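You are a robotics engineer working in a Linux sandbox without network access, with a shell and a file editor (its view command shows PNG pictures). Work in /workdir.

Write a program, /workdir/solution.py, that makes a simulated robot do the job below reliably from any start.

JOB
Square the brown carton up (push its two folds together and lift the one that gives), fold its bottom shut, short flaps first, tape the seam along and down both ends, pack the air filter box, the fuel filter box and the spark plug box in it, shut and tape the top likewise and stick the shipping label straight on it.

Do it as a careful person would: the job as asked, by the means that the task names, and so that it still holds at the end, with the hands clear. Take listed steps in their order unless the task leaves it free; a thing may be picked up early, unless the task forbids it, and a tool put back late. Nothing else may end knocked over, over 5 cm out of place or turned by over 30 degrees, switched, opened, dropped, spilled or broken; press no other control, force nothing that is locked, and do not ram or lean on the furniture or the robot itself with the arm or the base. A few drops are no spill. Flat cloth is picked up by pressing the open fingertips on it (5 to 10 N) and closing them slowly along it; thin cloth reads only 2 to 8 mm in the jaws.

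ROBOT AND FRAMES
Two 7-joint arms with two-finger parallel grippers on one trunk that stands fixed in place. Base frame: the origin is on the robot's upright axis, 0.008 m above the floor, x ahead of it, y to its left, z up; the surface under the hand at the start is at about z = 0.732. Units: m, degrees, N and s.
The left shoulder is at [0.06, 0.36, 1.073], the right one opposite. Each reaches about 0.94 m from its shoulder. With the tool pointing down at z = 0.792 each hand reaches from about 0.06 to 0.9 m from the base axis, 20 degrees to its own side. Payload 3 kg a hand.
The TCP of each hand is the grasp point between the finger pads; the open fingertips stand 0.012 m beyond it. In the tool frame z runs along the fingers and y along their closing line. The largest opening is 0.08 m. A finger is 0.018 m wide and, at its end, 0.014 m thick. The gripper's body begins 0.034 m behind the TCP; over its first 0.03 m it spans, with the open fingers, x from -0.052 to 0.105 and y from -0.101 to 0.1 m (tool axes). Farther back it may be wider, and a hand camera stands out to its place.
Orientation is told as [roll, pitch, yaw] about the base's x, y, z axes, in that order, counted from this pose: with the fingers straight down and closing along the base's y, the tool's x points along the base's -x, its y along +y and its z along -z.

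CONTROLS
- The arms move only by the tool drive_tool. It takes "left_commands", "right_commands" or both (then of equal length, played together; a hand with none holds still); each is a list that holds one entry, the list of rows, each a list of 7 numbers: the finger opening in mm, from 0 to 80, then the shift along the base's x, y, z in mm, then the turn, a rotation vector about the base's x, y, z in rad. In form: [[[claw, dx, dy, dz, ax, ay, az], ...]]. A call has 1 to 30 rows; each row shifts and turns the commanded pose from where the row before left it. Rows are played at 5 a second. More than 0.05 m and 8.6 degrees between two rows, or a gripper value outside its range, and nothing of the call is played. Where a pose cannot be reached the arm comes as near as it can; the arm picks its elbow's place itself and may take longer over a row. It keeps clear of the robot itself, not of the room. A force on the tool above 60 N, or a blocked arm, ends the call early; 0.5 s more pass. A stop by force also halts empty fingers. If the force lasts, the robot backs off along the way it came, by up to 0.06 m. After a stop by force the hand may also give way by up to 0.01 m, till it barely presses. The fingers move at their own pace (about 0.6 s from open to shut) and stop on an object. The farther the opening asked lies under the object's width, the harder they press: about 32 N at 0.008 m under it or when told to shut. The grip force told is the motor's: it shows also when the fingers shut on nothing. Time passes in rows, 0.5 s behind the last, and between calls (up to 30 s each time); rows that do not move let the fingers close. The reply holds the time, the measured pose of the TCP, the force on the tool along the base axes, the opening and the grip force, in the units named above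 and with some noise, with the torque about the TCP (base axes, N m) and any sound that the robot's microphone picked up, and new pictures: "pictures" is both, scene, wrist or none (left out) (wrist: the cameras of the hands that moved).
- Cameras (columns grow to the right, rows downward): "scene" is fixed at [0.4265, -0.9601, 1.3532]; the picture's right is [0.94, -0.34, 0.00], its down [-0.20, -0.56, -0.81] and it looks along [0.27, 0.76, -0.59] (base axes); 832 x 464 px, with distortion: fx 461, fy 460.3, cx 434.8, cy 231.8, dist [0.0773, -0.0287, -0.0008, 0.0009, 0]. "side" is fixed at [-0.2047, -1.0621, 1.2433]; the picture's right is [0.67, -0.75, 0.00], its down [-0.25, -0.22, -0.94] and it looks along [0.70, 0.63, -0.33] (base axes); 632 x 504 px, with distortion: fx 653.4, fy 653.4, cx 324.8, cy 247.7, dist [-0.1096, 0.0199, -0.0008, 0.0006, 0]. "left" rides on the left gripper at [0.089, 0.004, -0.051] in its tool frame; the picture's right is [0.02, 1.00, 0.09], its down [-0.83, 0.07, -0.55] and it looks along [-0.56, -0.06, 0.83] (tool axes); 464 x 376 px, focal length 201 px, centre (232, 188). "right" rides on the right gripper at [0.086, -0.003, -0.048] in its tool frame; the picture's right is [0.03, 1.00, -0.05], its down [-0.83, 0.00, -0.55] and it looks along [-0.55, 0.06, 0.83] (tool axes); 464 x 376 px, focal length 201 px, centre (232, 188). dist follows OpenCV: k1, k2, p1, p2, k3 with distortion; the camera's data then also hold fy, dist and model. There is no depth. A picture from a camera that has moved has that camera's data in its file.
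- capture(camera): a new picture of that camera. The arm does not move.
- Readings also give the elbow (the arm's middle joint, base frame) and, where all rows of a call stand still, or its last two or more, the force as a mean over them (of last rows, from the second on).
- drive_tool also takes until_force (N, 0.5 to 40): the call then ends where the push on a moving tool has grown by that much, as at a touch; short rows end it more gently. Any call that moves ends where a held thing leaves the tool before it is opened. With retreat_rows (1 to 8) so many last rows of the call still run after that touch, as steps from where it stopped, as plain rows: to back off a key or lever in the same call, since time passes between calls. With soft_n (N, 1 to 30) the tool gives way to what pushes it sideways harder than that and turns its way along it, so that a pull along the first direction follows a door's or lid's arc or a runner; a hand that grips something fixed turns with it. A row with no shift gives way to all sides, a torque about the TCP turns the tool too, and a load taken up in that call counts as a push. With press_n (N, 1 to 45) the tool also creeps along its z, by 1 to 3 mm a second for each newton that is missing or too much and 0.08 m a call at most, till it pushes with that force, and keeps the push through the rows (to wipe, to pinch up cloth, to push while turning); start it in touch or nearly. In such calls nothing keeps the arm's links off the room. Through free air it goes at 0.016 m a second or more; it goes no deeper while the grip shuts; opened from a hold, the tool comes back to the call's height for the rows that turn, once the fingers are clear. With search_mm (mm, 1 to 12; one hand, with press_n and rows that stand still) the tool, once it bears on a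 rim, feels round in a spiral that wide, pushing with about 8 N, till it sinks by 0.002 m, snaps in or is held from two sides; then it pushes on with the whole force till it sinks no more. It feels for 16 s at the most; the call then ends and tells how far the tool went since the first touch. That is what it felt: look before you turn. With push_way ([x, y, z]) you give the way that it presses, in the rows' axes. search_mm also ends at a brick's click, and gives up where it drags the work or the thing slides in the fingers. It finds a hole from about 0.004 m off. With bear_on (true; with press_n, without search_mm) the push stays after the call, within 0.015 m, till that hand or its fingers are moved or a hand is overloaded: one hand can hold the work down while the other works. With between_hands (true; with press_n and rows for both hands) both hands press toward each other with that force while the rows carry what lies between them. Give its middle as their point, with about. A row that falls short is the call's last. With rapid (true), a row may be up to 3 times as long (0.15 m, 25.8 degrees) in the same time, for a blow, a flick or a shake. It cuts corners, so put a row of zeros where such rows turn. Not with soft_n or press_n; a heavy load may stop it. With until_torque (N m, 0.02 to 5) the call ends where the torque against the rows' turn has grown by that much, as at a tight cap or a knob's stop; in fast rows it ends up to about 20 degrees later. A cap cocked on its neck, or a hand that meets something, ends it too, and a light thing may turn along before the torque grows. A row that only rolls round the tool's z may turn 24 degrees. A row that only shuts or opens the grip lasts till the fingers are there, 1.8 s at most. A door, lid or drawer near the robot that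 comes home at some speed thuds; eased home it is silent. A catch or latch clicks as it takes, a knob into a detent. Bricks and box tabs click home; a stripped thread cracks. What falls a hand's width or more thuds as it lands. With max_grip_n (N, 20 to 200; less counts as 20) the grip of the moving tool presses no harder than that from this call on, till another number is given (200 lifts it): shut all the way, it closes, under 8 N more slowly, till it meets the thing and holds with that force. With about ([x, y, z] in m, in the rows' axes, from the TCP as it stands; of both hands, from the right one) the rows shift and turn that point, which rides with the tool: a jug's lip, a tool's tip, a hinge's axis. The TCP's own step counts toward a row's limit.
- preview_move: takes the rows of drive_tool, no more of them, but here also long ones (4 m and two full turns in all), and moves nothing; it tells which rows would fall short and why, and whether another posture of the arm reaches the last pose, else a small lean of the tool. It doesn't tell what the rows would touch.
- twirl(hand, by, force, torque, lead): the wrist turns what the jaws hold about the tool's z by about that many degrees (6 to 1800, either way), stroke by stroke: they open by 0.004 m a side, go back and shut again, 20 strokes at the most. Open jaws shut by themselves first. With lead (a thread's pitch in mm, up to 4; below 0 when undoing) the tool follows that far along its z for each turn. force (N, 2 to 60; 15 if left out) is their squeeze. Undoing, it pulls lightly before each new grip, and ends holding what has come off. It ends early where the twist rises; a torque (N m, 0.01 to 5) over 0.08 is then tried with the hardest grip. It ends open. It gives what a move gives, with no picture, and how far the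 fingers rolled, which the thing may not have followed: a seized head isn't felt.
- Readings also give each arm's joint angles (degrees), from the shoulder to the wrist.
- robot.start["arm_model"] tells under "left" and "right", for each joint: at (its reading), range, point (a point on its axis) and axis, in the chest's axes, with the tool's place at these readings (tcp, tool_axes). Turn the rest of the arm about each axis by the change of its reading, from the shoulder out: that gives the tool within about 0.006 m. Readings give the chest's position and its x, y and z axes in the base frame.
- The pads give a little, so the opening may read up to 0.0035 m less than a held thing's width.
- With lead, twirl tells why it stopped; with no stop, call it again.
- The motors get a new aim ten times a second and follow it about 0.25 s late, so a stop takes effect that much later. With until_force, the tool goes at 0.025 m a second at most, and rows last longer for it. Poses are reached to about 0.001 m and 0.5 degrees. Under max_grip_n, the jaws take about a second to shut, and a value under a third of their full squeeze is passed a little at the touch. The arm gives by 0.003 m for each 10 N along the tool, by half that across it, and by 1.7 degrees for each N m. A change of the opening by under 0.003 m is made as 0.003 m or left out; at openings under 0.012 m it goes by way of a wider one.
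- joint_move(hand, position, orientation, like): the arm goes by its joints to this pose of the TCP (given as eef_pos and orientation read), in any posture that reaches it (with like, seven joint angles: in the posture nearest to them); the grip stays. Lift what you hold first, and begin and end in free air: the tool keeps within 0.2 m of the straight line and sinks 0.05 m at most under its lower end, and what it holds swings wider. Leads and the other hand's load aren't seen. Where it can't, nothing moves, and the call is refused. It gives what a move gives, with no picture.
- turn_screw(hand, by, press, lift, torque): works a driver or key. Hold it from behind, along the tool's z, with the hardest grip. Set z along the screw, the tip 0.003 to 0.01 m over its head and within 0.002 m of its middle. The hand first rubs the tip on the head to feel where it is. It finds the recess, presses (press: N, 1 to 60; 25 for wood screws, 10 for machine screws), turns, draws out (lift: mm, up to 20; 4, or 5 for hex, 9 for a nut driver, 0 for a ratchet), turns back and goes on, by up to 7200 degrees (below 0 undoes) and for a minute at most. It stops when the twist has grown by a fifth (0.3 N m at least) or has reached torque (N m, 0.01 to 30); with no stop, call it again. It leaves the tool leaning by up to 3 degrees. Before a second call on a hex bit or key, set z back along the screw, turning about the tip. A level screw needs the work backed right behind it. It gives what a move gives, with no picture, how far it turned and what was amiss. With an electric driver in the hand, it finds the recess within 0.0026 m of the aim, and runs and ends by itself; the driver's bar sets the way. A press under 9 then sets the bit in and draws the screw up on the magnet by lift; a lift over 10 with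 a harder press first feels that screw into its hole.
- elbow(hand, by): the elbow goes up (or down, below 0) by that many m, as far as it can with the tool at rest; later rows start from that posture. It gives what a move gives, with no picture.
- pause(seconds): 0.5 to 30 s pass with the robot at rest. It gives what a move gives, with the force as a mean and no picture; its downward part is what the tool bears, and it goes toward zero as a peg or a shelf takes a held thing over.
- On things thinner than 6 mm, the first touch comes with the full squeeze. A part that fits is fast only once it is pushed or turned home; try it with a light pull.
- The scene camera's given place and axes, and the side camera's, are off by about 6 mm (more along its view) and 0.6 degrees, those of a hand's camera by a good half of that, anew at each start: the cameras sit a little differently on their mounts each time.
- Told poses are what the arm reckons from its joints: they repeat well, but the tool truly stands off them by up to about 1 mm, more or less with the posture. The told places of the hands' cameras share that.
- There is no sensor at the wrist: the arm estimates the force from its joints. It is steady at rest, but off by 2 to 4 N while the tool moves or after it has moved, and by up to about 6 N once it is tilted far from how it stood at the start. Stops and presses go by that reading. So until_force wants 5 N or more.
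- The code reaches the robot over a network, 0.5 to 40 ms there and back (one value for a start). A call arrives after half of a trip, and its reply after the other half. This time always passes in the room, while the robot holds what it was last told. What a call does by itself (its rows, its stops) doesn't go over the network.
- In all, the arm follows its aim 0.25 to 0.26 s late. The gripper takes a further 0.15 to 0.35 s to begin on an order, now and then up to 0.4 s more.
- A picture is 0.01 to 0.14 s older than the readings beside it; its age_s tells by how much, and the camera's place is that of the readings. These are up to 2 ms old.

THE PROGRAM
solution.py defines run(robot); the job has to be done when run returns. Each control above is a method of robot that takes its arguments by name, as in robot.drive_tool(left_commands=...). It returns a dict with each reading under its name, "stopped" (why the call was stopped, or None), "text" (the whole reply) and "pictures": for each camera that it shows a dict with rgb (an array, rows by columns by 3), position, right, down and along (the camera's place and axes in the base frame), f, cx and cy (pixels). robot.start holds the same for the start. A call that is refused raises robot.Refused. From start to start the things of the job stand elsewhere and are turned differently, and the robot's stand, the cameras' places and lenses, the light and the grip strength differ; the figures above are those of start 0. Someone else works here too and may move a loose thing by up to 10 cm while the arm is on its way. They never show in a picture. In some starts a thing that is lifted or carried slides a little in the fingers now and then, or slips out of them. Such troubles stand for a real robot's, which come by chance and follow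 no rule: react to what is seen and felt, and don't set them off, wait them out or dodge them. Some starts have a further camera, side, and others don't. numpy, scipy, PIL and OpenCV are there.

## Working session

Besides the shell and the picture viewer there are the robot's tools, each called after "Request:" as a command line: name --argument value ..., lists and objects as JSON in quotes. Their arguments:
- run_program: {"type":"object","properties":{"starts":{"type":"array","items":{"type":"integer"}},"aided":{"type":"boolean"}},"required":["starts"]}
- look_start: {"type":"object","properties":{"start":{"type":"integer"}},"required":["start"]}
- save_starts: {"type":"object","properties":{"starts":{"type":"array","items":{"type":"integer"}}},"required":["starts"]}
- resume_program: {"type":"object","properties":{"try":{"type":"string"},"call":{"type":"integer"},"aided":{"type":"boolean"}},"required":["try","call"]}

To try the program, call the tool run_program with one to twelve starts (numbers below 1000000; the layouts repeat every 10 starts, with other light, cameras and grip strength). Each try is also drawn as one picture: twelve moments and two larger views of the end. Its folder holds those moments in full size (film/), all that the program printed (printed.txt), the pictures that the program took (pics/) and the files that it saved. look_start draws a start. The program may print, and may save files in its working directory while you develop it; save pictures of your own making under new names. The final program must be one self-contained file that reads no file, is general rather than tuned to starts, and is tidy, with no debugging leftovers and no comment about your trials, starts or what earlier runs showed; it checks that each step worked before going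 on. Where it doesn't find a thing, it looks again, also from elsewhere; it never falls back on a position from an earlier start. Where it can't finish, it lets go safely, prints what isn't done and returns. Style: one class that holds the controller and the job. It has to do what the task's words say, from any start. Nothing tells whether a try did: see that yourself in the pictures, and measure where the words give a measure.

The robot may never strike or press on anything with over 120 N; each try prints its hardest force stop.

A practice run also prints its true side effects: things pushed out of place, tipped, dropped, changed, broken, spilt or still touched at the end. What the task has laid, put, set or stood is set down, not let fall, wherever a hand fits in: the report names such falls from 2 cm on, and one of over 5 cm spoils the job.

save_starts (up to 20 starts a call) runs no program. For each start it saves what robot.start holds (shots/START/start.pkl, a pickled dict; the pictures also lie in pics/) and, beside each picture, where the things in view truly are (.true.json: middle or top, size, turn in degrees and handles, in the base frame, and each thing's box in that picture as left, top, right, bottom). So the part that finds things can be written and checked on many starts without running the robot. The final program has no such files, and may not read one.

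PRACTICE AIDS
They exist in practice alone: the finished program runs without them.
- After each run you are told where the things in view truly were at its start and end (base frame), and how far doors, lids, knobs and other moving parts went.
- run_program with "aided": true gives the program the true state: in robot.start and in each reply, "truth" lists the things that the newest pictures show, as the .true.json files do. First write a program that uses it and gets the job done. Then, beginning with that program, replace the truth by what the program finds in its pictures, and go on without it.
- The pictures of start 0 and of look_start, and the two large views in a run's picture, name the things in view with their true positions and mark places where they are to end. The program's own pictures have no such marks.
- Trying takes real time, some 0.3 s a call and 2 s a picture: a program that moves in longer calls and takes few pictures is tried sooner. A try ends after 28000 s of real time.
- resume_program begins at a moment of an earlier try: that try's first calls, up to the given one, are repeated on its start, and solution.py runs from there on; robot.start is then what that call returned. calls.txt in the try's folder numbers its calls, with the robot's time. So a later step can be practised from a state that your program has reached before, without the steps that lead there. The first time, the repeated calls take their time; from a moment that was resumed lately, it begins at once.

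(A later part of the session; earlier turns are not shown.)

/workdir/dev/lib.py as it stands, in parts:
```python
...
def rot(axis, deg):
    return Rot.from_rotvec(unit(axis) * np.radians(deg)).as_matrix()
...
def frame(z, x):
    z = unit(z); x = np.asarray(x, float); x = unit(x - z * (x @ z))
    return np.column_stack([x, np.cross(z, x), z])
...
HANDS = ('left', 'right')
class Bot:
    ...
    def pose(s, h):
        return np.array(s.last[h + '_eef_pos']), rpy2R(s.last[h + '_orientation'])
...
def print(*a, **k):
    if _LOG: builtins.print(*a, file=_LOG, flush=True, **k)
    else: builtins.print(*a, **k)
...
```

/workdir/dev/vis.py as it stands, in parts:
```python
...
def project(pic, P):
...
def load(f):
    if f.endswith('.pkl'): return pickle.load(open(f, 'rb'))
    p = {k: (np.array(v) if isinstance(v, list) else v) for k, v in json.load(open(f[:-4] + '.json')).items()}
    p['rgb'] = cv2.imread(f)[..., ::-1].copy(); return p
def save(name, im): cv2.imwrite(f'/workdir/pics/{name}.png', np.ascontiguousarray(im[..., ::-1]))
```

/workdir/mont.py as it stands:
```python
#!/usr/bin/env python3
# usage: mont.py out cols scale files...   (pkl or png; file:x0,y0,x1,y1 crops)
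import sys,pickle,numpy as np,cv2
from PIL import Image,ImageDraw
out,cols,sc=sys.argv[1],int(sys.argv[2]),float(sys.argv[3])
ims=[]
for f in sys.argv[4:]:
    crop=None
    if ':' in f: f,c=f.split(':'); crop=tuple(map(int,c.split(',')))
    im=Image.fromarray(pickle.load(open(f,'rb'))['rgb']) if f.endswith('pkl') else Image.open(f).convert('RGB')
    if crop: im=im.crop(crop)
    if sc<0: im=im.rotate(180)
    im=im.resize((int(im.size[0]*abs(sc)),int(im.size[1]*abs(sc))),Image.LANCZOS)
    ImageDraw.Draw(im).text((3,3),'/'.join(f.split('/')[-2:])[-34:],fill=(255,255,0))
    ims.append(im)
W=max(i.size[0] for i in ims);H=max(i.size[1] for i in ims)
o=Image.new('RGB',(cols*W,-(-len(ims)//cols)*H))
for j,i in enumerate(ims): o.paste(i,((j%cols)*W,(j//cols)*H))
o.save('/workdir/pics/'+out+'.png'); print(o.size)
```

```bash
cd /workdir && cat > dev/col.py <<'E'
exec(open('/workdir/dev/lib.py').read()); exec(open('/workdir/dev/vis.py').read())
import glob, collections
S=collections.defaultdict(list)
def truth(s):
    th={}
    for k in range(s%10,40,10):
        for f in glob.glob(f'shots/{k}/pics/*.true.json'):
            for t in json.load(open(f))['things']: th[t['name']]=t
    t=json.load(open(f'runs/003_start{s%10}/truth.json'))
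    th.update(t if isinstance(t,dict) else {a['name']:a for a in t})
    return th
T={s:truth(s) for s in range(10)}; pickle.dump(T,open('dev/truth.pkl','wb'))
pics=[(s,load(f'runs/003_start{s}/{k}.pkl')) for s in range(10) for k in 'rl']+[(s,pickle.load(open(f'shots/{s}/start.pkl','rb'))['pictures'][h]) for s in range(40) for h in HANDS]
def samp(p,P):
    uv=project(p,P).astype(int); ok=(uv[:,0]>0)&(uv[:,0]<464)&(uv[:,1]>0)&(uv[:,1]<250)
    return np.median(p['rgb'][uv[ok,1],uv[ok,0]],0) if ok.mean()>0.6 else None
g=np.stack(np.meshgrid(np.linspace(-1,1,9),np.linspace(-1,1,9),[0]),-1).reshape(-1,3)
for s,p in pics:
    th=T[s%10]; W=np.median(p['rgb'][-6:,150:310].reshape(-1,3),0); S['hand'].append((W,W))
    for n in ('brown carton','air filter box','fuel filter box','spark plug box','shipping label','red tape gun','table','floor','feeder','roll'):
        t=th.get({'table':'red tape gun','roll':'red tape gun','floor':'brown carton','feeder':'label feeder'}.get(n,n))
        if not t: continue
        G=rot(Z,t['yaw']); c=np.array(t['centre']); c[2]=t['foot_top_z'][1]; sz=np.array(t['size'])*0.46
        if n=='red tape gun': c=np.array(t['handles'][0])+0.014*Z; sz=np.array([0.04,0.006,0])
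        if n=='roll': c=np.array(t['handles'][0])+G@[0.131,0.075,0.025]; sz=np.array([0.005,0.002,0])
        if n=='table': c=np.array(th['spark plug box']['centre'])-0.014*Z; sz=np.array([0.1,0.1,0])
        if n=='floor': c=np.array([0.2,0.2,0]); sz=np.array([0.1,0.1,0])
        if n=='feeder': c=c+G@[0.05,0,0]; sz=np.array([0.003,0.04,0])
        v=samp(p,c+(g*sz)@G.T)
        if v is not None: S[n].append((v,W))
def ch(v): l=np.log(v+4.); return np.stack([l[:,0]-l[:,2],l[:,1]-(l[:,0]+l[:,2])/2,l.mean(1)],1)
np.set_printoptions(precision=2)
for n,L in S.items():
    a=ch(np.array([x[0] for x in L])); w=ch(np.array([x[1] for x in L]))
    print(f'{n:16}',len(L),np.percentile(a,[2,50,98],0).T.ravel(),'| sd',a.std(0),(a-w).std(0))
for s in range(10): print(s,T[s].get('red tape gun',{}).get('handles'),T[s].get('red tape gun',{}).get('yaw'),T[s]['label feeder']['centre'],T[s]['label feeder']['yaw'],T[s]['brown carton']['yaw'])
print({k:v for k,v in pics[0][1].items() if k!='rgb'})
E
python3 dev/col.py
```

```text
hand             100 [-0.26  0.09  0.33 -0.06  0.03  0.11  4.56  4.93  5.32] | sd [0.15 0.04 0.2 ] [0. 0. 0.]
brown carton     80 [ 0.39  0.58  0.77 -0.02  0.07  0.17  4.5   4.73  4.99] | sd [0.09 0.05 0.13] [0.15 0.04 0.16]
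fuel filter box  51 [-1.03 -0.73 -0.4  -0.14 -0.03  0.12  4.42  4.7   4.94] | sd [0.17 0.05 0.15] [0.18 0.04 0.17]
red tape gun     24 [ 0.24  1.25  1.57 -0.56 -0.43 -0.14  3.94  4.28  4.78] | sd [0.34 0.11 0.22] [0.34 0.12 0.26]
floor            32 [-0.07  0.11  0.28 -0.06  0.03  0.07  4.43  4.73  5.08] | sd [0.08 0.04 0.17] [0.15 0.02 0.23]
roll             23 [0.44 1.2  1.56 0.03 0.17 0.35 4.23 4.48 4.97] | sd [0.28 0.09 0.19] [0.28 0.09 0.19]
air filter box   73 [-0.37 -0.18  0.08  0.33  0.54  0.8   4.22  4.49  4.78] | sd [0.11 0.13 0.15] [0.14 0.11 0.2 ]
spark plug box   60 [0.55 1.31 1.84 0.15 0.5  0.73 4.41 4.73 5.  ] | sd [0.34 0.15 0.16] [0.33 0.14 0.16]
table            47 [-0.31 -0.16 -0.02 -0.03  0.04  0.11  4.53  4.79  5.03] | sd [0.08 0.04 0.15] [0.12 0.04 0.18]
shipping label   10 [-0.    0.03  0.16 -0.05  0.01  0.09  5.19  5.39  5.52] | sd [0.05 0.04 0.1 ] [0.05 0.01 0.12]
feeder           7 [-0.21 -0.13  0.02 -0.08  0.01  0.09  3.99  4.23  4.37] | sd [0.07 0.05 0.13] [0.03 0.01 0.1 ]
0 [[0.708, -0.922, 0.761]] 58.0 [0.819, -0.035, 0.769] -119.0 -97.0
1 [[0.588, -0.763, 0.773]] 14.0 [0.944, -0.126, 0.781] -97.0 -107.0Traceback (most recent call last):
  File "/workdir/dev/col.py", line 36, in <module>
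    for s in range(10): print(s,T[s].get('red tape gun',{}).get('handles'),T[s].get('red tape gun',{}).get('yaw'),T[s]['label feeder']['centre'],T[s]['label feeder']['yaw'],T[s]['brown carton']['yaw'])
                                                                                                                  ~~~~^^^^^^^^^^^^^^^^
KeyError: 'label feeder'
```

```bash
cd /workdir && python3 - <<'E'
import pickle
T=pickle.load(open('dev/truth.pkl','rb'))
for s in range(10):
    g=lambda n,k:T[s].get(n,{}).get(k)
    print(s,'gun',g('red tape gun','handles'),g('red tape gun','yaw'),'lab',g('shipping label','centre'),g('shipping label','yaw'),'cart',g('brown carton','yaw'),[g(n,'centre')[:2] for n in('air filter box','fuel filter box','spark plug box')])
p=pickle.load(open('runs/003_start0/r.pkl','rb')); print({k:v for k,v in p.items() if k!='rgb'})
E
python3 mont.py o 3 1.1 runs/003_start0/r.pkl runs/003_start1/r.pkl runs/003_start6/r.pkl runs/003_start8/r.pkl runs/003_start7/l.pkl runs/003_start5/l.pkl
```

```text
0 gun [[0.708, -0.922, 0.761]] 58.0 lab [0.796, -0.023, 0.807] -119.0 cart -97.0 [[0.63, -0.12], [0.738, -0.162], [0.693, 0.0]]
1 gun [[0.588, -0.763, 0.773]] 14.0 lab [0.918, -0.122, 0.819] -97.0 cart -107.0 [[0.618, -0.2], [0.798, -0.079], [0.736, -0.163]]
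2 gun None None lab [0.933, 0.18, 0.817] -78.0 cart -107.0 [[0.62, 0.221], [0.765, 0.164], [0.752, 0.316]]
3 gun [[0.696, -0.538, 0.776]] 9.0 lab [0.91, 0.198, 0.822] -93.0 cart -104.0 [[0.659, 0.205], [0.793, 0.19], [0.747, 0.299]]
4 gun [[0.727, -0.542, 0.774]] -14.0 lab [0.873, 0.174, 0.82] -87.0 cart -93.0 [[0.621, 0.074], [0.771, 0.091], [0.752, 0.312]]
5 gun None None lab [0.905, 0.225, 0.815] -95.0 cart -59.0 [[0.595, 0.088], [0.834, 0.032], [0.685, 0.201]]
6 gun [[0.669, -0.677, 0.775]] 24.0 lab [0.857, 0.215, 0.821] -112.0 cart -86.0 [[0.68, 0.252], [0.796, 0.106], [0.667, 0.14]]
7 gun None None lab [0.85, 0.282, 0.812] -80.0 cart -82.0 [[0.591, 0.195], [0.64, 0.332], [0.894, 0.14]]
8 gun [[0.616, -0.752, 0.772]] 47.0 lab [0.905, -0.04, 0.819] -90.0 cart -68.0 [[0.61, 0.009], [0.884, -0.201], [0.716, -0.054]]
9 gun [[0.706, -0.514, 0.767]] 22.0 lab [0.841, 0.239, 0.813] -88.0 cart -84.0 [[0.787, 0.089], [0.902, 0.119], [0.595, 0.175]]
{'position': array([ 0.5274, -0.6821,  1.1668]), 'right': array([-0.0196,  0.9981,  0.0596]), 'down': array([ 9.479e-01, -4.000e-04,  3.187e-01]), 'along': array([ 0.3181,  0.0626, -0.946 ]), 'f': 200.7, 'cx': 232.0, 'cy': 188.0, 'age_s': 0.044}
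(1530, 826)
```

View /workdir/pics/o.png

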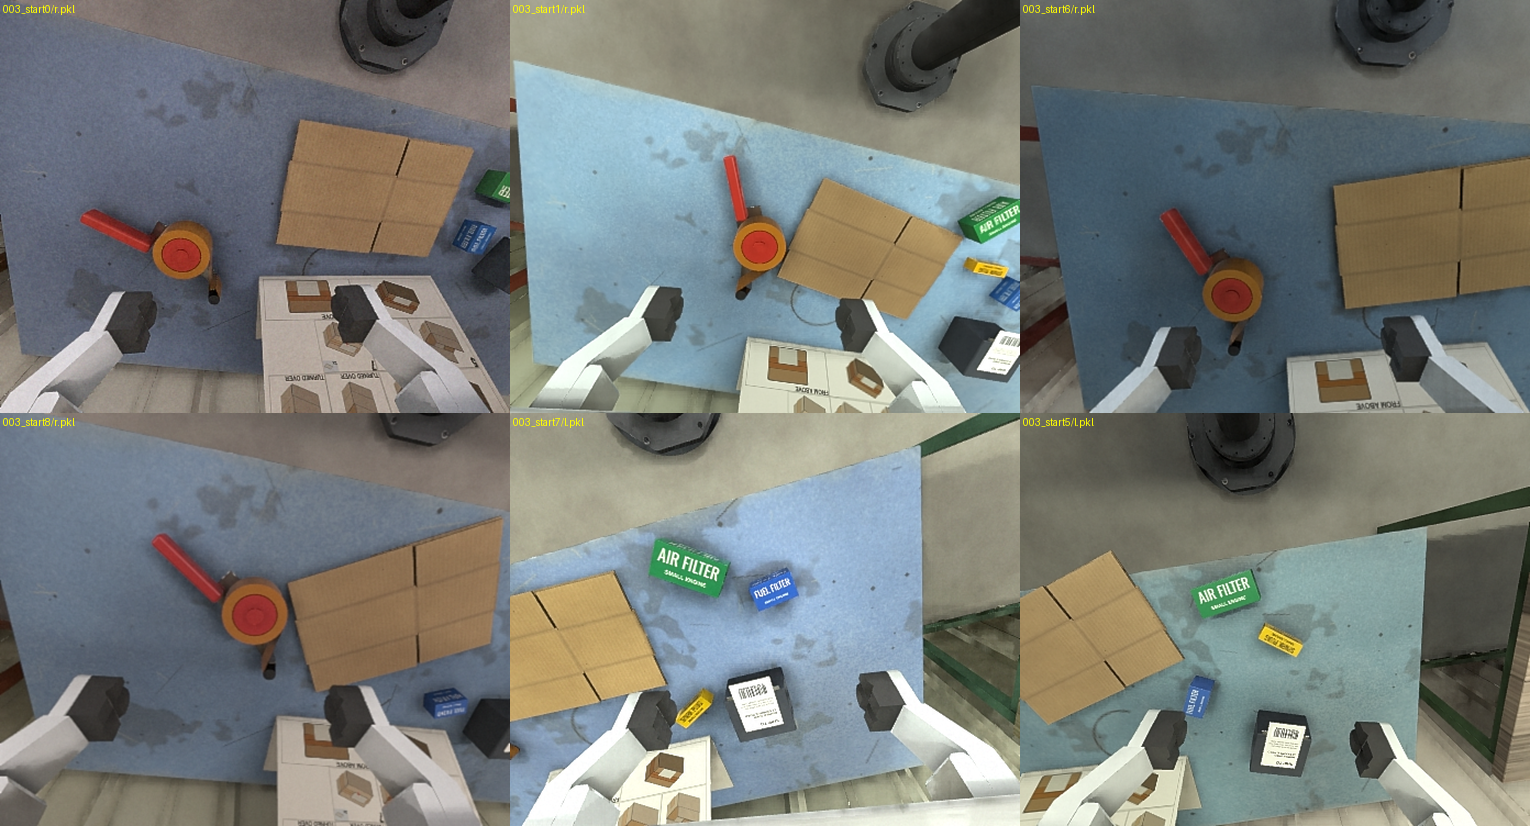

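```bash
mkdir -p /workdir/src && cd /workdir
cat > src/a_base.py <<'E'
"""Erects a flat carton, tapes its bottom, packs three boxes, tapes its top and labels it."""
import itertools

import cv2
import numpy as np
from scipy import ndimage, optimize
from scipy.spatial.transform import Rotation

X, Y, Z = np.eye(3)
LEVEL = np.array([1.0, 1.0, 0.0])
HANDS = ('left', 'right')
SIDE = {'left': 1, 'right': -1}
OTHER = {'left': 'right', 'right': 'left'}

# The robot. Spheres are (x, y, z, radius) in the frame of the tool or of the forearm.
TOOL_DOWN = np.diag([-1.0, 1.0, -1.0])
SHOULDER = {hand: np.array([0.06, 0.36 * SIDE[hand], 1.073]) for hand in HANDS}
UPPER_ARM, FOREARM, WRIST = np.array([[0.0825, 0, 0.316], [-0.0825, 0, 0.384], [-0.088, 0, 0.207]])
JOINT_LOW, JOINT_HIGH = np.radians([[-164, -99, -164, 26, -164, -33, -209], [164, 99, 164, 174, 164, 179, 119]])
TIP, TIP_HALF, TIP_THICK = 0.0117, 0.0087, 0.0125
HAND_SPHERES = np.array(
    [(0.002, y, z, 0.027) for y in (-0.078, -0.04, 0, 0.04, 0.078) for z in (-0.062, -0.095)]
    + [(-0.034, 0, -0.065, 0.024), (0.094, 0, -0.066, 0.02), (0.055, 0, -0.088, 0.012), (0, -0.055, -0.135, 0.03),
       (0, 0, -0.14, 0.046), (0, 0, -0.19, 0.048), (0, 0, -0.24, 0.05)])
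FOREARM_SPHERES = np.array([(0, 0, 0, 0.056), (0, 0.085, 0, 0.05), (0, 0.085, -0.08, 0.04),
                            (0, 0.05, -0.17, 0.05), (0, 0, -0.25, 0.06), (0.08, 0, -0.38, 0.08)])

# The carton: inside length and width, flap depth, card thickness, and creases from the middle.
LENGTH, WIDTH, FLAP, CARD = 0.22, 0.15, 0.075, 0.0034
LONG_CREASE, SHORT_CREASE = 0.0505, 0.047
END_WALL, SIDE_WALL = (LENGTH + CARD) / 2, (WIDTH + CARD) / 2
LID = LONG_CREASE + CARD / 2
ON_FLAPS, ON_SIDE, ON_END = LONG_CREASE + FLAP, WIDTH / 2 + CARD, LENGTH / 2 + CARD

# The tape gun as it lies: from the handle's middle, x toward the head and z up.
GUN_HEIGHT = 0.029
GUN_ROLL, GUN_ROLLER, ROLLER_RADIUS = np.array([0.131, 0.03, 0]), np.array([0.235, -0.03, 0]), 0.012

GOODS = {'spark plug box': np.array([0.085, 0.028, 0.028]),
         'air filter box': np.array([0.11, 0.055, 0.04]),
         'fuel filter box': np.array([0.07, 0.042, 0.04])}
LABEL, FEEDER, LABEL_OVERHANG = np.array([0.114, 0.076, 0.0]), np.array([0.118, 0.12, 0.075]), 0.026


# ---------------------------------------------------------------- geometry
# A pose is (position, axes), a waypoint (position, axes, opening in mm), a box (middle, axes, half sizes).

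def unit(v):
    return np.asarray(v, float) / np.linalg.norm(v, axis=-1, keepdims=True)


def cos(degrees):
    return np.cos(np.radians(degrees))


def sin(degrees):
    return np.sin(np.radians(degrees))


def turn(axis, degrees):
    return Rotation.from_rotvec(unit(axis) * np.radians(degrees)).as_matrix()


def rotvec(axes):
    return Rotation.from_matrix(axes).as_rotvec()


def heading(v):
    return np.degrees(np.arctan2(v[1], v[0]))


def wrap(degrees, about=0.0, period=360.0):
    return (degrees - about + period / 2) % period - period / 2 + about


def aim(z, x):
    """Axes with the given z, and with x as near to the given one as can be."""
    z = unit(z)
    x = unit(x - z * (x @ z))
    return np.column_stack([x, np.cross(z, x), z])


def within(frame, thing):
    """A pose, waypoint or box that is told in a frame, told outside of it."""
    return (frame[0] + frame[1] @ thing[0], frame[1] @ thing[1], *thing[2:])


def inverse(pose):
    return -pose[1].T @ pose[0], pose[1].T


def placed(frame, paths):
    return {hand: [within(frame, point) for point in path] for hand, path in paths.items()}


def blend(a, b, share):
    swing = Rotation.from_rotvec(rotvec(b[1] @ a[1].T) * share).as_matrix()
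    return (a[0] + (b[0] - a[0]) * share, swing @ a[1], *b[2:])


def shifted(point, by):
    return (point[0] + by, *point[1:])


def opened(point, opening):
    return point[0], point[1], opening


def filled(box, radius=0.012):
    """Spheres that stand for a box."""
    middle, axes, half = box
    inner = np.maximum(np.asarray(half) - radius, 0)
    grid = np.array(list(itertools.product(*[np.linspace(-h, h, int(np.ceil(h / 0.02)) + 1) for h in inner])))
    return np.column_stack([middle + grid @ axes.T, np.full(len(grid), radius * 1.2)])


def clearance(spheres, boxes):
    """The least distance between the spheres and the boxes."""
    least = 1.0
    for middle, axes, half in boxes:
        over = np.abs((spheres[..., :3] - middle) @ axes) - half
        distance = np.linalg.norm(np.maximum(over, 0), axis=-1) + np.minimum(over.max(-1), 0)
        least = min(least, (distance - spheres[..., 3]).min())
    return least


# ---------------------------------------------------------------- kinematics

def joint_turn(angle, about):
    i, j = (about + 1) % 3, (about + 2) % 3
    axes = np.zeros(np.shape(angle) + (3, 3))
    axes[..., about, about] = 1
    axes[..., i, i] = axes[..., j, j] = np.cos(angle)
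    axes[..., j, i] = np.sin(angle)
    axes[..., i, j] = -axes[..., j, i]
    return axes


def arm_frames(hand, joints):
    """The poses of the forearm, at the wrist, and of the tool."""
    q = np.moveaxis(joints * np.array([-SIDE[hand], 1] * 4)[:7], -1, 0)
    upper = joint_turn(q[0], 2) @ joint_turn(q[1], 1) @ joint_turn(q[2], 2)
    lower = upper @ joint_turn(q[3], 1)
    wrist = SHOULDER[hand] + upper @ UPPER_ARM + lower @ FOREARM
    forearm = lower @ joint_turn(q[4], 2)
    bent = forearm @ joint_turn(q[5], 1)
    return (wrist, forearm), (wrist + bent @ WRIST, bent @ joint_turn(q[6], 2))


def arm_spheres(hand, joints, opening=80, load=()):
    """Spheres that stand for the forearm, the hand and its load, for each row of joints."""
    fingers = [(0, side * (opening / 2000 + y), z, r) for side in (-1, 1)
               for y, z, r in ((0.006, 0.002, 0.0095), (0.015, -0.022, 0.013))]
    parts = []
    for (place, axes), spheres in zip(arm_frames(hand, joints), (FOREARM_SPHERES, np.array([*HAND_SPHERES, *load, *fingers]))):
        middles = place[:, None] + spheres[:, :3] @ axes.transpose(0, 2, 1)
        parts.append(np.dstack([middles, np.broadcast_to(spheres[:, 3], middles.shape[:2])]))
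    return np.concatenate(parts, axis=1)


def postures(hand, path, count=110):
    """For each pose, postures that are sampled along the last joint, and their strain (infinite if void)."""
    sense = -SIDE[hand]
    place = np.array([point[0] for point in path]) - SHOULDER[hand]
    q7 = np.tile(np.linspace(JOINT_LOW[6], JOINT_HIGH[6], count), 2)
    bent = np.array([point[1] for point in path])[:, None] @ joint_turn(-sense * q7, 2)
    reach = np.einsum('pnij,pi->pnj', bent, place) - WRIST
    a, b = np.linalg.norm(UPPER_ARM), np.linalg.norm(FOREARM)
    cos4 = ((reach ** 2).sum(-1) - a * a - b * b) / (2 * a * b)
    q4 = np.arccos(UPPER_ARM @ FOREARM / a / b) + np.arccos(np.clip(cos4, -1, 1))
    arm = joint_turn(-q4, 1) @ UPPER_ARM + FOREARM
    sin5 = -reach[..., 1] / arm[..., 0]
    q5 = np.arcsin(np.clip(sin5, -1, 1))
    q5[:, count:] = np.pi - q5[:, count:]
    q6 = np.arctan2(arm[..., 0] * np.cos(q5), arm[..., 2]) - np.arctan2(reach[..., 0], reach[..., 2])
    upper = bent @ joint_turn(-q6, 1) @ joint_turn(-q5, 2) @ joint_turn(-q4, 1)
    flip = np.where(upper[..., 0, 2] - upper[..., 2, 0] >= 0, 1, -1)
    joints = np.stack([sense * np.arctan2(flip * upper[..., 1, 2], flip * upper[..., 0, 2]),
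                       flip * np.arccos(np.clip(upper[..., 2, 2], -1, 1)),
                       sense * np.arctan2(flip * upper[..., 2, 1], -flip * upper[..., 2, 0]),
                       q4, sense * q5, q6, np.broadcast_to(q7, q6.shape)], -1)
    joints = wrap(joints, (JOINT_LOW + JOINT_HIGH) / 2, 2 * np.pi)
    margin = np.degrees(np.minimum(joints - JOINT_LOW, JOINT_HIGH - joints))
    strain = (np.maximum(1 - margin / 25, 0) ** 2).sum(-1) + 0.3 * upper[..., 2, 1] ** 2 + 0.02 * joints[..., 2] ** 2
    strain += 4 * np.maximum(0.2 - upper[..., 2, 2], 0)
    return joints, np.where((np.abs(cos4) < 1) & (np.abs(sin5) < 1) & (margin.min(-1) > 2), strain, np.inf)


def easiest(hand, path, count=110):
    """The easiest posture for each pose by itself, and its strain."""
    joints, strain = postures(hand, path, count)
    best = (np.arange(len(path)), strain.argmin(1))
    return joints[best], strain[best]


def first_posture(hand, path, now):
    """The posture at the first pose from which the rest of the path follows most easily."""
    joints, strain = postures(hand, path, 220)
    layers = [(q[np.isfinite(s)], s[np.isfinite(s)]) for q, s in zip(joints, strain)]
    if not len(layers[0][0]):
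        raise RuntimeError(f'a place is out of reach of the {hand} hand')
    later, cost = None, 0
    for q, s in reversed([layer for layer in layers if len(layer[0])]):
        cost = s if later is None else s + (cost + 0.3 * ((q[:, None] - later) ** 2).sum(-1)).min(1)
        later = q
    return later[np.argmin(cost + 0.01 * ((later - now) ** 2).sum(-1))]
E
cat > src/b_paths.py <<'E'


# ---------------------------------------------------------------- hand poses
# They are told in the carton's frame: on the table under its middle, x along its length and z up.
# While it lies crosswise x points to the robot's right; once it stands lengthwise, away from the robot.

def at_fold(side, lean, x, z):
    """The fingertips' inner edge at a fold of the flat carton."""
    axes = aim(-cos(lean) * Z - side * sin(lean) * X, side * X)
    return x * X + z * Z - axes @ [-TIP_HALF, 0, TIP], axes, 50


def at_lifted_fold(angle, inward, down, lean=0):
    return at_fold(1, lean, LENGTH / 2 + WIDTH * cos(angle) - inward, CARD + WIDTH * sin(angle) - down)


def raising_paths():
    """Both folds are pushed together and the right one is lifted till the walls stand upright."""
    edge = -LENGTH / 2
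    early, middle, late = (6, 9, 12, 16, 20), range(25, 51, 5), range(55, 91, 5)
    return {'left': [at_fold(-1, 9, edge + 0.006, 0.0035) for _ in early]
            + [at_fold(-1, 15, edge + 0.003 - max(0, a - 66) * 0.0011, 0.0035) for a in (*middle, *late)],
            'right': [at_lifted_fold(a, 0.007, 0.002, 15) for a in early]
            + [at_lifted_fold(a, 0.004, 0.002 + (a - 20) * 0.00013, 25 - a / 2) for a in middle]
            + [at_lifted_fold(a, 0.002, 0.007) for a in late]}


def clamping_paths(axis, half, stages, slope=18):
    """The hands face each other along an axis that points to the right one. Stages: (middle, roll, gap)."""
    paths = {}
    for hand in HANDS:
        out = -SIDE[hand] * axis
        paths[hand] = []
        for middle, roll, gap in stages:
            axes = turn(axis, roll) @ aim(-cos(slope) * out - sin(slope) * Z, Z)
            paths[hand].append((middle + out * (half + gap) - axes @ [TIP_HALF, 0, TIP], axes, 50))
    return paths


def pinching_paths(rise, opening):
    """Each hand has the top edge of an upright long flap between its fingers."""
    return {hand: [(np.array([-SIDE[hand] * 0.07, SIDE[hand] * SIDE_WALL, 2 * ON_FLAPS - 0.012 + rise]),
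                    aim(SIDE[hand] * sin(lean) * X - cos(lean) * Z, -SIDE[hand] * X), opening)]
            for hand, lean in (('left', 20), ('right', 5))}


def long_flap_paths(middle, stages):
    """The inner fingertips at (outward, up, lean) from the creases of the long flaps."""
    paths = {hand: [] for hand in HANDS}
    for hand, (outward, up, lean) in itertools.product(HANDS, stages):
        out = SIDE[hand] * Y
        axes = aim(-cos(lean) * Z - sin(lean) * out, -X)
        tip = out * (SIDE_WALL + outward) + (middle + LONG_CREASE + up) * Z
        paths[hand].append((tip - TIP * axes[:, 2] + 0.04 * (cos(lean) * out - sin(lean) * Z), axes, 80))
    return paths


def pulling_out(angle, radius=0.05):
    return radius * sin(angle) - CARD / 2 * cos(angle), radius * cos(angle) + CARD / 2 * sin(angle), 20


def pushing_in(angle, radius=0.034, lean=20):
    behind = TIP_THICK if angle < 90 - lean else 0
    radius += behind
    return (CARD / 2 * cos(angle) - radius * sin(angle) + behind * cos(lean),
            CARD / 2 * sin(angle) + radius * cos(angle) - behind * sin(lean), lean)


def short_flap_paths(middle, stages):
    """Both fingertips of each hand on a short flap. Stages: (its angle, distance from its crease, gap)."""
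    paths = {hand: [] for hand in HANDS}
    for (hand, lean), (angle, radius, gap) in itertools.product((('left', 15), ('right', -8)), stages):
        out = -SIDE[hand] * X
        axes = aim(-cos(lean) * Z - sin(lean) * out, out)
        along, off = cos(angle) * Z - sin(angle) * out, cos(angle) * out + sin(angle) * Z
        touch = END_WALL * out + (middle + SHORT_CREASE) * Z + radius * along + (CARD / 2 + gap) * off
        edge = TIP_HALF * np.clip((angle + lean - 90) / 15, -1, 1)
        paths[hand].append((touch - axes @ [edge, 0, TIP], axes, 30))
    return paths


def on_lid(middle, x, y, rise, lean=0, opening=80):
    """The fingertips on the shut flaps; a leaning hand comes from the left."""
    axes = aim(-cos(lean) * Z - sin(lean) * Y, -Y if lean else -X)
    return np.array([x, y, middle + LID + TIP * cos(lean) + TIP_HALF * sin(lean) + rise]), axes, opening


def gun_at(middle, x, rise, slope):
    """The gun's pose with its roller at x and so far over the lid, its handle sloping up toward the robot."""
    ahead = cos(slope) * X - sin(slope) * Z
    axes = aim(-Y, ahead)
    return x * X + (middle + LID + rise) * Z - axes @ GUN_ROLLER, axes


def gun_grip(lean=8, tilt=0):
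    """The tool's pose on the handle, in the gun's frame."""
    return 0.03 * X, turn(X, tilt) @ aim(sin(lean) * X - cos(lean) * Z, -X)


def box_grip(size, way, lean, tilt=0):
    """The tool's pose on a box, in the frame at the middle of its base; the camera is toward way * x."""
    return (way * 0.0006 * lean * X + (size[2] - 0.004) * Z,
            turn(X, tilt) @ aim(way * sin(lean) * X - cos(lean) * Z, way * X))


def label_grip(x, rise, pitch, way, opening=0):
    """The tool points along x and down, and its fingers close on the label's faces."""
    return x * X + rise * Z, aim(cos(pitch) * X - sin(pitch) * Z, way * Y), opening
E
cat > dev/feas.py <<'E'
exec(open('/workdir/src/a_base.py').read()+open('/workdir/src/b_paths.py').read())
import sys
def work():
    W={}
    W['pinch']=pinching_paths(0,0)
    for n,m in (('b',ON_FLAPS),('t',LID)):
        W['long'+n]=long_flap_paths(m,[(-0.012,0.09,20),pulling_out(85),(0.09,0.015,35),pushing_in(100)])
        W['short'+n]=short_flap_paths(m,[(0,0.085,0.008),(0,0.05,0.008),(90,0.03,0),(160,0.03,0)])
        W['tape'+n]={'right':[within(gun_at(m,*a),gun_grip()) for a in ((0.145,0.03,96),(0.14,-0.05,96),(0.02,0.009,96),(-0.05,0.006,42),(-0.131,0,42),(-0.122,-0.045,42),(-0.15,-0.045,58))],'left':[on_lid(m,-0.08,0,0),on_lid(m,0.04,0.05,0,26)]}
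    W['turn']=clamping_paths(-Y,ON_SIDE,[(ON_FLAPS*Z,45,0.02),(0.185*Z,0,0),(ON_END*Z,-45,0.02),(ON_END*Z-0.035*X,55,0.02),(0.087*Z,-35,0.02)])
    W['pack']={'left':[within((z*Z,turn(X,0)@turn(Y,t)@turn(Z,90)),box_grip(GOODS['spark plug box'],-1,27)) for z in(0,0.2) for t in (-20,10)]}
    W['label']={'left':[shifted(label_grip(x,2*LID+z,45,1),0.025*Y) for x,z in((-0.02,0.12),(-0.09,0.04))]}
    return W
W=work()
for yaw in (-25,-15,-5):
    print('yaw',yaw,'   y=',*[f'{y:9.2f}' for y in np.arange(0.1,-0.26,-0.05)])
    for x in np.arange(0.74,0.55,-0.03):
        row=[]
        for y in np.arange(0.1,-0.26,-0.05):
            F=(np.array([x,y,0.74]),turn(Z,yaw))
            c={n[:2]+n[-1]+h[0].upper():easiest(h,p)[1].max() for n,P in W.items() for h,p in placed(F,P).items()}
            k=max(c,key=c.get); row.append(f'{k}:{c[k]:4.2f}')
        print(f'  x={x:.2f}     ',*[f'{r:9}' for r in row])
E
time python3 dev/feas.py
```

```text
yaw -25    y=      0.10      0.05      0.00     -0.05     -0.10     -0.15     -0.20     -0.25
  x=0.74      pihR: inf lobL: inf lobL: inf lobL: inf lobL: inf lobL: inf lobL: inf lobL: inf
  x=0.71      shbR: inf shbR: inf shbR: inf tunL: inf tabL: inf lobL: inf lobL: inf lobL: inf
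  x=0.68      shbR: inf shbR: inf tabR: inf tunL: inf tunL: inf tabL: inf lobL: inf lobL: inf
  x=0.65      shbR: inf tabR: inf tabR: inf tabR: inf tunL: inf tunL: inf tabL: inf lobL: inf
  x=0.62      tabR: inf tabR: inf tabR: inf tabR: inf tatR:1.01 tatR:0.72 tunL: inf tabL: inf
  x=0.59      tabR: inf tabR: inf tabR: inf tabR: inf tabR: inf tatR:1.15 tatR:1.01 pakL: inf
  x=0.56      tabR: inf tabR: inf tabR: inf tabR: inf tabR: inf tatR: inf tatR:1.64 tatR:1.79
yaw -15    y=      0.10      0.05      0.00     -0.05     -0.10     -0.15     -0.20     -0.25
  x=0.74      pihR: inf pihR: inf shbR: inf shbR: inf shbR: inf lobL: inf lobL: inf lobL: inf
  x=0.71      pihR: inf shbR: inf shbR: inf shbR: inf tunL: inf tabL: inf tabL: inf lobL: inf
  x=0.68      shbR: inf shbR: inf shbR:0.23 tatR:0.07 tatR:0.10 pakL: inf tabL: inf tabL: inf
  x=0.65      shbR: inf tatR:0.49 tatR:0.26 tatR:0.12 tatR:0.22 tatR:0.37 pakL: inf tabL: inf
  x=0.62      tabR: inf tatR:0.75 tatR:0.45 tatR:0.29 tatR:0.36 tatR:0.51 tatR:0.65 pakL: inf
  x=0.59      tabR: inf tabR: inf tatR:0.73 tatR:0.55 tatR:0.58 tatR:0.72 tatR:0.87 pakL: inf
  x=0.56      tabR: inf tabR: inf tabR: inf tatR:0.94 tatR:0.91 tatR:1.03 tatR:1.19 tatR:1.48
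yaw -5    y=      0.10      0.05      0.00     -0.05     -0.10     -0.15     -0.20     -0.25
  x=0.74      pihR: inf pihR: inf pihR: inf shbR: inf shbR: inf shbR: inf tabR: inf lobL: inf
  x=0.71      pihR: inf pihR: inf shbR: inf shbR: inf tabR: inf tabR: inf tabR: inf tabR: inf
  x=0.68      shbR: inf shbR: inf shbR: inf tabR: inf tabR: inf tabR: inf tabR: inf tabR: inf
  x=0.65      shbR: inf shbR: inf tabR:0.09 tatR:0.17 tatR:0.33 tatR:0.47 pakL: inf pakL: inf
  x=0.62      shbR: inf tabR:0.08 tatR:0.13 tatR:0.31 tatR:0.48 tatR:0.79 tabR:0.80 tabR: inf
  x=0.59      tatR:0.22 tatR:0.11 tatR:0.23 tatR:0.42 tatR:0.59 tatR:1.22 tatR:1.08 tabR:1.94
  x=0.56      tatR:0.40 tatR:0.27 tatR:0.36 tatR:0.59 tatR:0.75 tatR:1.51 tatR:1.22 tabR: inf
real	0m1.943s
user	0m1.988s
sys	0m0.064s
```

```bash
cd /workdir && cat > src/d_control.py <<'E'


class CartonPacker:
    """The controller and the job. A step that fails raises RuntimeError, a lost load InterruptedError."""

    def __init__(self, robot):
        self.robot = robot
        self.reading = robot.start
        self.heard = ''
        self.aimed = {hand: (*self.pose(hand), 80) for hand in HANDS}
        self.mount = {}
        self.camera_error = {hand: np.zeros(6) for hand in HANDS}
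        self.load = {hand: () for hand in HANDS}
        self.table = 0.74
        self.table_edges = []
        self.boxes = {}

    # ------------------------------------------------------------ readings

    def call(self, control, **arguments):
        try:
            reply = getattr(self.robot, control)(**arguments)
        except self.robot.Refused as refusal:
            raise RuntimeError(f'{control} was refused: {refusal}') from None
        if 'left_eef_pos' in reply:
            self.reading = reply
        self.heard += ' '.join(line for line in reply['text'].splitlines() if 'heard' in line)
        return reply

    def pose(self, hand):
        turned = Rotation.from_euler('xyz', self.reading[hand + '_orientation'], degrees=True)
        return np.array(self.reading[hand + '_eef_pos']), turned.as_matrix() @ TOOL_DOWN

    def joints(self, hand):
        return np.radians(self.reading[hand + '_joint angles'])

    def force(self, hand):
        return np.array(self.reading[hand + '_ft_force'])

    def torque(self, hand):
        return np.array(self.reading[hand + '_ft_torque'])

    def gap(self, hand):
        return self.reading[hand + '_finger_gap']

    # ------------------------------------------------------------ motion

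    def move(self, paths, step=0.04, swing=8.0, hold=0, **options):
        """Takes the hands through their waypoints together. Returns whether a guard stopped them."""
        rows = {hand: [] for hand in paths}
        aimed = dict(self.aimed)
        for i in range(max(map(len, paths.values()))):
            goals = {hand: path[min(i, len(path) - 1)] for hand, path in paths.items()}
            legs = {hand: (goal[0] - aimed[hand][0], rotvec(goal[1] @ aimed[hand][1].T)) for hand, goal in goals.items()}
            count = int(np.ceil(max(max(np.linalg.norm(shift) / step, np.degrees(np.linalg.norm(spin)) / swing, 1)
                                    for shift, spin in legs.values()) - 1e-6))
            for hand, (shift, spin) in legs.items():
                aimed[hand] = (*goals[hand], aimed[hand][2])[:3]
                rows[hand] += [np.r_[aimed[hand][2], shift * 1000 / count, spin / count].tolist()] * count
        for hand in paths:
            rows[hand] += [[float(aimed[hand][2])] + [0.0] * 6] * hold
        self.aimed = aimed
        for first in range(0, len(rows[hand]), 30):
            reply = self.call('drive_tool', **{h + '_commands': [rows[h][first:first + 30]] for h in paths}, **options)
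            why = reply['stopped']
            for hand in HANDS:
                if why or hand + ' hand out of reach' in reply['text']:
                    self.aimed = {**self.aimed, hand: (*self.pose(hand), aimed[hand][2])}
            if why and 'left the tool' in why:
                raise InterruptedError('it slipped out of the fingers')
            if why and 'until_force' in options and 'limit' not in why:
                return True
            if why:
                raise RuntimeError(why.split(' (the readings')[0])
        for hand in paths:
            if (np.linalg.norm(self.aimed[hand][0] - aimed[hand][0]) > 0.012
                    or np.linalg.norm(rotvec(self.aimed[hand][1] @ aimed[hand][1].T)) > 0.1):
                raise RuntimeError(f'the {hand} hand fell short of its aim')
        return False

    def nudge(self, hand, by, **options):
        return self.move({hand: [shifted(self.aimed[hand], by)]}, **options)

    def grip(self, hand, opening, force=200):
        self.move({hand: [opened(self.aimed[hand], opening)]}, hold=2, max_grip_n=force)

    def obstacles(self, *left_out):
        return [box for name, boxes in self.boxes.items() if name not in left_out for box in boxes]

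    def raised(self, hand, pose, level):
        """The pose lifted to a level, and drawn toward the shoulder as far as reach asks."""
        lifted = shifted(pose, max(level - pose[0][2], 0) * Z)
        choices = [shifted(lifted, unit((SHOULDER[hand] - pose[0]) * LEVEL) * d) for d in np.arange(0, 0.13, 0.01)]
        return choices[np.argmax(np.isfinite(easiest(hand, choices)[1]))]

    def travel(self, hand, path):
        """Goes through free air to the start of a path, in a posture that suits the rest of it."""
        path = [(*point, self.aimed[hand][2])[:3] for point in path]
        path = [path[i] for i in np.unique(np.linspace(0, len(path) - 1, 5).astype(int))]
        now, obstacles = self.joints(hand), self.obstacles()
        routes = []
        for level in self.table + np.r_[0, np.arange(0.15, 0.46, 0.05)]:
            up, over = self.raised(hand, self.aimed[hand], level), self.raised(hand, path[0], level)
            begin = now if level <= self.aimed[hand][0][2] else first_posture(hand, [up], now)
            joints = np.linspace(begin, first_posture(hand, [over] + path, now), 25)
            spheres = arm_spheres(hand, joints, load=self.load[hand])
            routes.append((min(clearance(spheres, obstacles), spheres[:, 6:, 2].min() - self.table - 0.02), up, over, joints))
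            if routes[-1][0] > 0.025:
                break
        _, up, over, joints = max(routes, key=lambda route: route[0])
        if up[0][2] > self.aimed[hand][0][2] + 0.001:
            self.move({hand: [up]})
        try:
            angles = Rotation.from_matrix(over[1] @ TOOL_DOWN).as_euler('xyz', degrees=True)
            reply = self.call('joint_move', hand=hand, position=over[0].tolist(), orientation=angles.tolist(),
                              like=np.degrees(joints[-1]).tolist())
            self.aimed[hand] = (*(self.pose(hand) if reply['stopped'] else over[:2]), self.aimed[hand][2])
        except RuntimeError:
            self.move({hand: list(zip(*arm_frames(hand, joints[3::3])[1]))})
        self.move({hand: [path[0]]})

    def view_pose(self, hand, eye, target, body):
        """The tool's pose that puts its camera at eye, with the hand's body on the given side of it."""
        if hand not in self.mount:
            self.picture(hand)
        along = unit(target - eye)
        return (*within((eye, aim(along, np.cross(body, along))), inverse(self.mount[hand])), 80)

    def picture(self, hand):
        picture = self.call('capture', camera=hand)['pictures'][hand]
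        told = np.array(picture['position']), aim(picture['along'], np.array(picture['right']))
        self.mount.setdefault(hand, within(inverse(self.pose(hand)), told))
        return dict(picture, hand=hand, told=told, tool=self.pose(hand), gap=self.gap(hand), other=self.joints(OTHER[hand]), own=self.joints(hand))
E
cat > dev/s1.py <<'E'
import pickle
def run(robot):
    j = CartonPacker(robot); V = []
    for hand, y in (('right', -0.66), ('left', 0.3), ('left', 0.0), ('right', -0.33)):
        eye = np.array([0.72, y, 1.16])
        j.travel(hand, [j.view_pose(hand, eye, eye - Z, SHOULDER[hand] - eye)]); V.append(j.picture(hand))
    pickle.dump(V, open('survey.pkl', 'wb'))
    print(robot.capture(camera='left').keys(), np.degrees(j.joints('left')).round())
E
cat src/a_base.py src/b_paths.py src/d_control.py dev/s1.py > solution.py; python3 - <<'E'
import pickle,numpy as np
for s in range(0,40,3):
    st=pickle.load(open(f'/workdir/shots/{s}/start.pkl','rb')); print(s,st['left_eef_pos'],st['right_eef_pos'],st['left_orientation'],st['chest position'])
E
```

```text
0 [0.6792, 0.0398, 0.9863] [0.4821, -0.4109, 1.0213] [0.0, -0.1, 0.0] [-0.0, -0.0001, 1.073]
3 [0.6092, 0.2994, 1.0576] [0.4796, -0.074, 1.0464] [0.0, 0.0, -0.1] [-0.0001, -0.0001, 1.073]
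6 [0.4853, 0.2538, 1.051] [0.4793, -0.2351, 1.0509] [0.0, 0.0, 0.1] [0.0, 0.0001, 1.0729]
9 [0.4832, 0.1956, 0.9878] [0.615, -0.167, 1.0766] [-0.1, 0.0, -0.1] [0.0, 0.0001, 1.0729]
12 [0.4968, 0.3246, 1.0189] [0.5141, -0.1903, 1.0667] [0.1, 0.0, -0.1] [0.0, -0.0001, 1.0732]
15 [0.5833, 0.2674, 1.0715] [0.5542, -0.1984, 1.0664] [0.0, 0.0, 0.1] [0.0, 0.0, 1.0729]
18 [0.61, 0.0281, 1.0285] [0.4893, -0.3252, 1.035] [0.1, -0.1, 0.0] [-0.0, 0.0, 1.073]
21 [0.408, 0.0476, 1.0458] [0.4729, -0.4765, 0.9874] [0.0, 0.0, 0.1] [0.0001, -0.0001, 1.0729]
24 [0.5987, 0.336, 1.0159] [0.6246, -0.2981, 1.0654] [0.0, 0.0, 0.0] [-0.0001, 0.0, 1.0729]
27 [0.4704, 0.2743, 0.9999] [0.601, -0.143, 1.0003] [0.0, -0.2, 0.0] [0.0001, -0.0002, 1.073]
30 [0.6947, 0.0207, 0.9902] [0.4335, -0.4208, 1.0462] [0.0, -0.1, -0.1] [-0.0001, -0.0001, 1.073]
33 [0.5354, 0.3996, 1.0201] [0.566, -0.1862, 1.0762] [0.0, 0.0, -0.1] [0.0, 0.0, 1.073]
36 [0.5949, 0.2046, 1.0107] [0.6229, -0.2243, 0.9981] [0.0, 0.0, 0.1] [-0.0002, 0.0001, 1.0729]
39 [0.5302, 0.3016, 1.0372] [0.5566, -0.1783, 0.9799] [0.0, 0.1, 0.0] [-0.0, 0.0001, 1.0732]
```

Request:
run_program --starts '[10]' --aided true

```text
start 10: the program ran to its end; ended at 18 s after 15 calls; force stops 0; side effects: none; picture: runs/046_start10/film.png
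truly, at the start (base frame, m): brown carton middle [0.659, -0.336, 0.734], turned -97.0 degrees; air filter box middle [0.63, -0.121, 0.751], turned -107.0 degrees; brown carton inside top [0.615, -0.33, 0.81], turned -97.0 degrees; fuel filter box middle [0.738, -0.162, 0.751], turned 170.0 degrees; spark plug box middle [0.693, 0.0, 0.745], turned 77.0 degrees; shipping label middle [0.796, -0.023, 0.807], turned -119.0 degrees; brown carton front bottom flap middle [0.571, -0.324, 0.734], turned to 0.0 degrees (shut 90.0, open 0.0); brown carton back bottom flap middle [0.552, -0.473, 0.743], turned to 0.0 degrees (shut 90.0, open 0.0); brown carton left bottom flap middle [0.58, -0.29, 0.74], turned to 0.0 degrees (shut 90.0, open 0.0); brown carton right bottom flap middle [0.552, -0.508, 0.736], turned to -0.0 degrees (shut 90.0, open 0.0); brown carton back wall middle [0.641, -0.484, 0.743], turned to 178.0 degrees (shut 90.0, open 0.0); brown carton left wall middle [0.664, -0.301, 0.74], turned to 2.0 degrees (shut 90.0, open 0.0); brown carton right wall middle [0.636, -0.519, 0.736], turned to 2.0 degrees (shut 90.0, open 0.0); label feeder middle [0.819, -0.035, 0.769], turned -119.0 degrees; brown carton front top flap middle [0.748, -0.347, 0.734], turned to 0.0 degrees (shut 90.0, open 0.0); brown carton back top flap middle [0.729, -0.495, 0.743], turned to 0.0 degrees (shut 90.0, open 0.0)
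truly, at the end (base frame, m): brown carton middle [0.659, -0.336, 0.734], turned -97.0 degrees; air filter box middle [0.63, -0.121, 0.751], turned -107.0 degrees; brown carton inside top [0.615, -0.33, 0.81], turned -97.0 degrees; fuel filter box middle [0.738, -0.162, 0.751], turned 170.0 degrees; spark plug box middle [0.693, 0.0, 0.745], turned 77.0 degrees; shipping label middle [0.796, -0.023, 0.807], turned -119.0 degrees; brown carton left wall middle [0.664, -0.301, 0.74], turned to 2.0 degrees (shut 90.0, open 0.0); label feeder middle [0.819, -0.035, 0.769], turned -119.0 degrees; brown carton left top flap middle [0.748, -0.311, 0.74], turned to 0.0 degrees (shut 90.0, open 0.0); brown carton front top flap middle [0.748, -0.347, 0.734], turned to 0.0 degrees (shut 90.0, open 0.0); brown carton left bottom flap middle [0.58, -0.29, 0.74], turned to 0.0 degrees (shut 90.0, open 0.0); brown carton front bottom flap middle [0.571, -0.324, 0.734], turned to 0.0 degrees (shut 90.0, open 0.0); brown carton back wall middle [0.641, -0.484, 0.743], turned to 178.0 degrees (shut 90.0, open 0.0); brown carton back top flap middle [0.729, -0.495, 0.743], turned to 0.0 degrees (shut 90.0, open 0.0); leaflet middle [0.941, -0.433, 0.865], turned -91.0 degrees; brown carton back bottom flap middle [0.552, -0.473, 0.743], turned to 0.0 degrees (shut 90.0, open 0.0)
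truly, parts that move: brown carton front bottom flap turns from 90 (shut) to 0 (open) degrees: 0 at the start, 0 to 0 on the way, 0 at the end; brown carton back bottom flap turns from 90 (shut) to 0 (open) degrees: 0 at the start, 0 to 0 on the way, 0 at the end; brown carton left bottom flap turns from 90 (shut) to 0 (open) degrees: 0 at the start, 0 to 0 on the way, 0 at the end; brown carton right bottom flap turns from 90 (shut) to 0 (open) degrees: -0 at the start, -0 to -0 on the way, -0 at the end; brown carton back wall turns from 90 (shut) to 0 (open) degrees: 178 at the start, 178 to 178 on the way, 178 at the end; brown carton left wall turns from 90 (shut) to 0 (open) degrees: 2 at the start, 2 to 2 on the way, 2 at the end; brown carton right wall turns from 90 (shut) to 0 (open) degrees: 2 at the start, 2 to 2 on the way, 2 at the end; brown carton front top flap turns from 90 (shut) to 0 (open) degrees: 0 at the start, 0 to 0 on the way, 0 at the end
dict_keys(['stopped', 'text', 'taken', 'truth', 'pictures']) [   8.   17.   21.  112.   -4.   13. -182.]
```

```bash
cd /workdir && python3 - <<'E'
exec(open('dev/vis.py').read())
V=pickle.load(open('runs/046_start10/survey.pkl','rb'))
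save('o',np.hstack([cv2.resize(v['rgb'],None,fx=0.85,fy=0.85,interpolation=cv2.INTER_AREA) for v in [V[1],V[2],V[3],V[0]]]))
T=pickle.load(open('dev/truth.pkl','rb'))
for s in range(10): print(s,{k:v for k,v in T[s].get('leaflet',{}).items() if k not in('box','name')})
import glob
print(glob.glob('runs/046_start10/pics/*')[:6])
E
```

```text
0 {}
1 {}
2 {}
3 {}
4 {}
5 {}
6 {}
7 {}
8 {}
9 {}
['runs/046_start10/pics/001_right.png', 'runs/046_start10/pics/005_right.png', 'runs/046_start10/pics/000_scene.png', 'runs/046_start10/pics/000_left.json', 'runs/046_start10/pics/001_right.json', 'runs/046_start10/pics/000_left.png']
```

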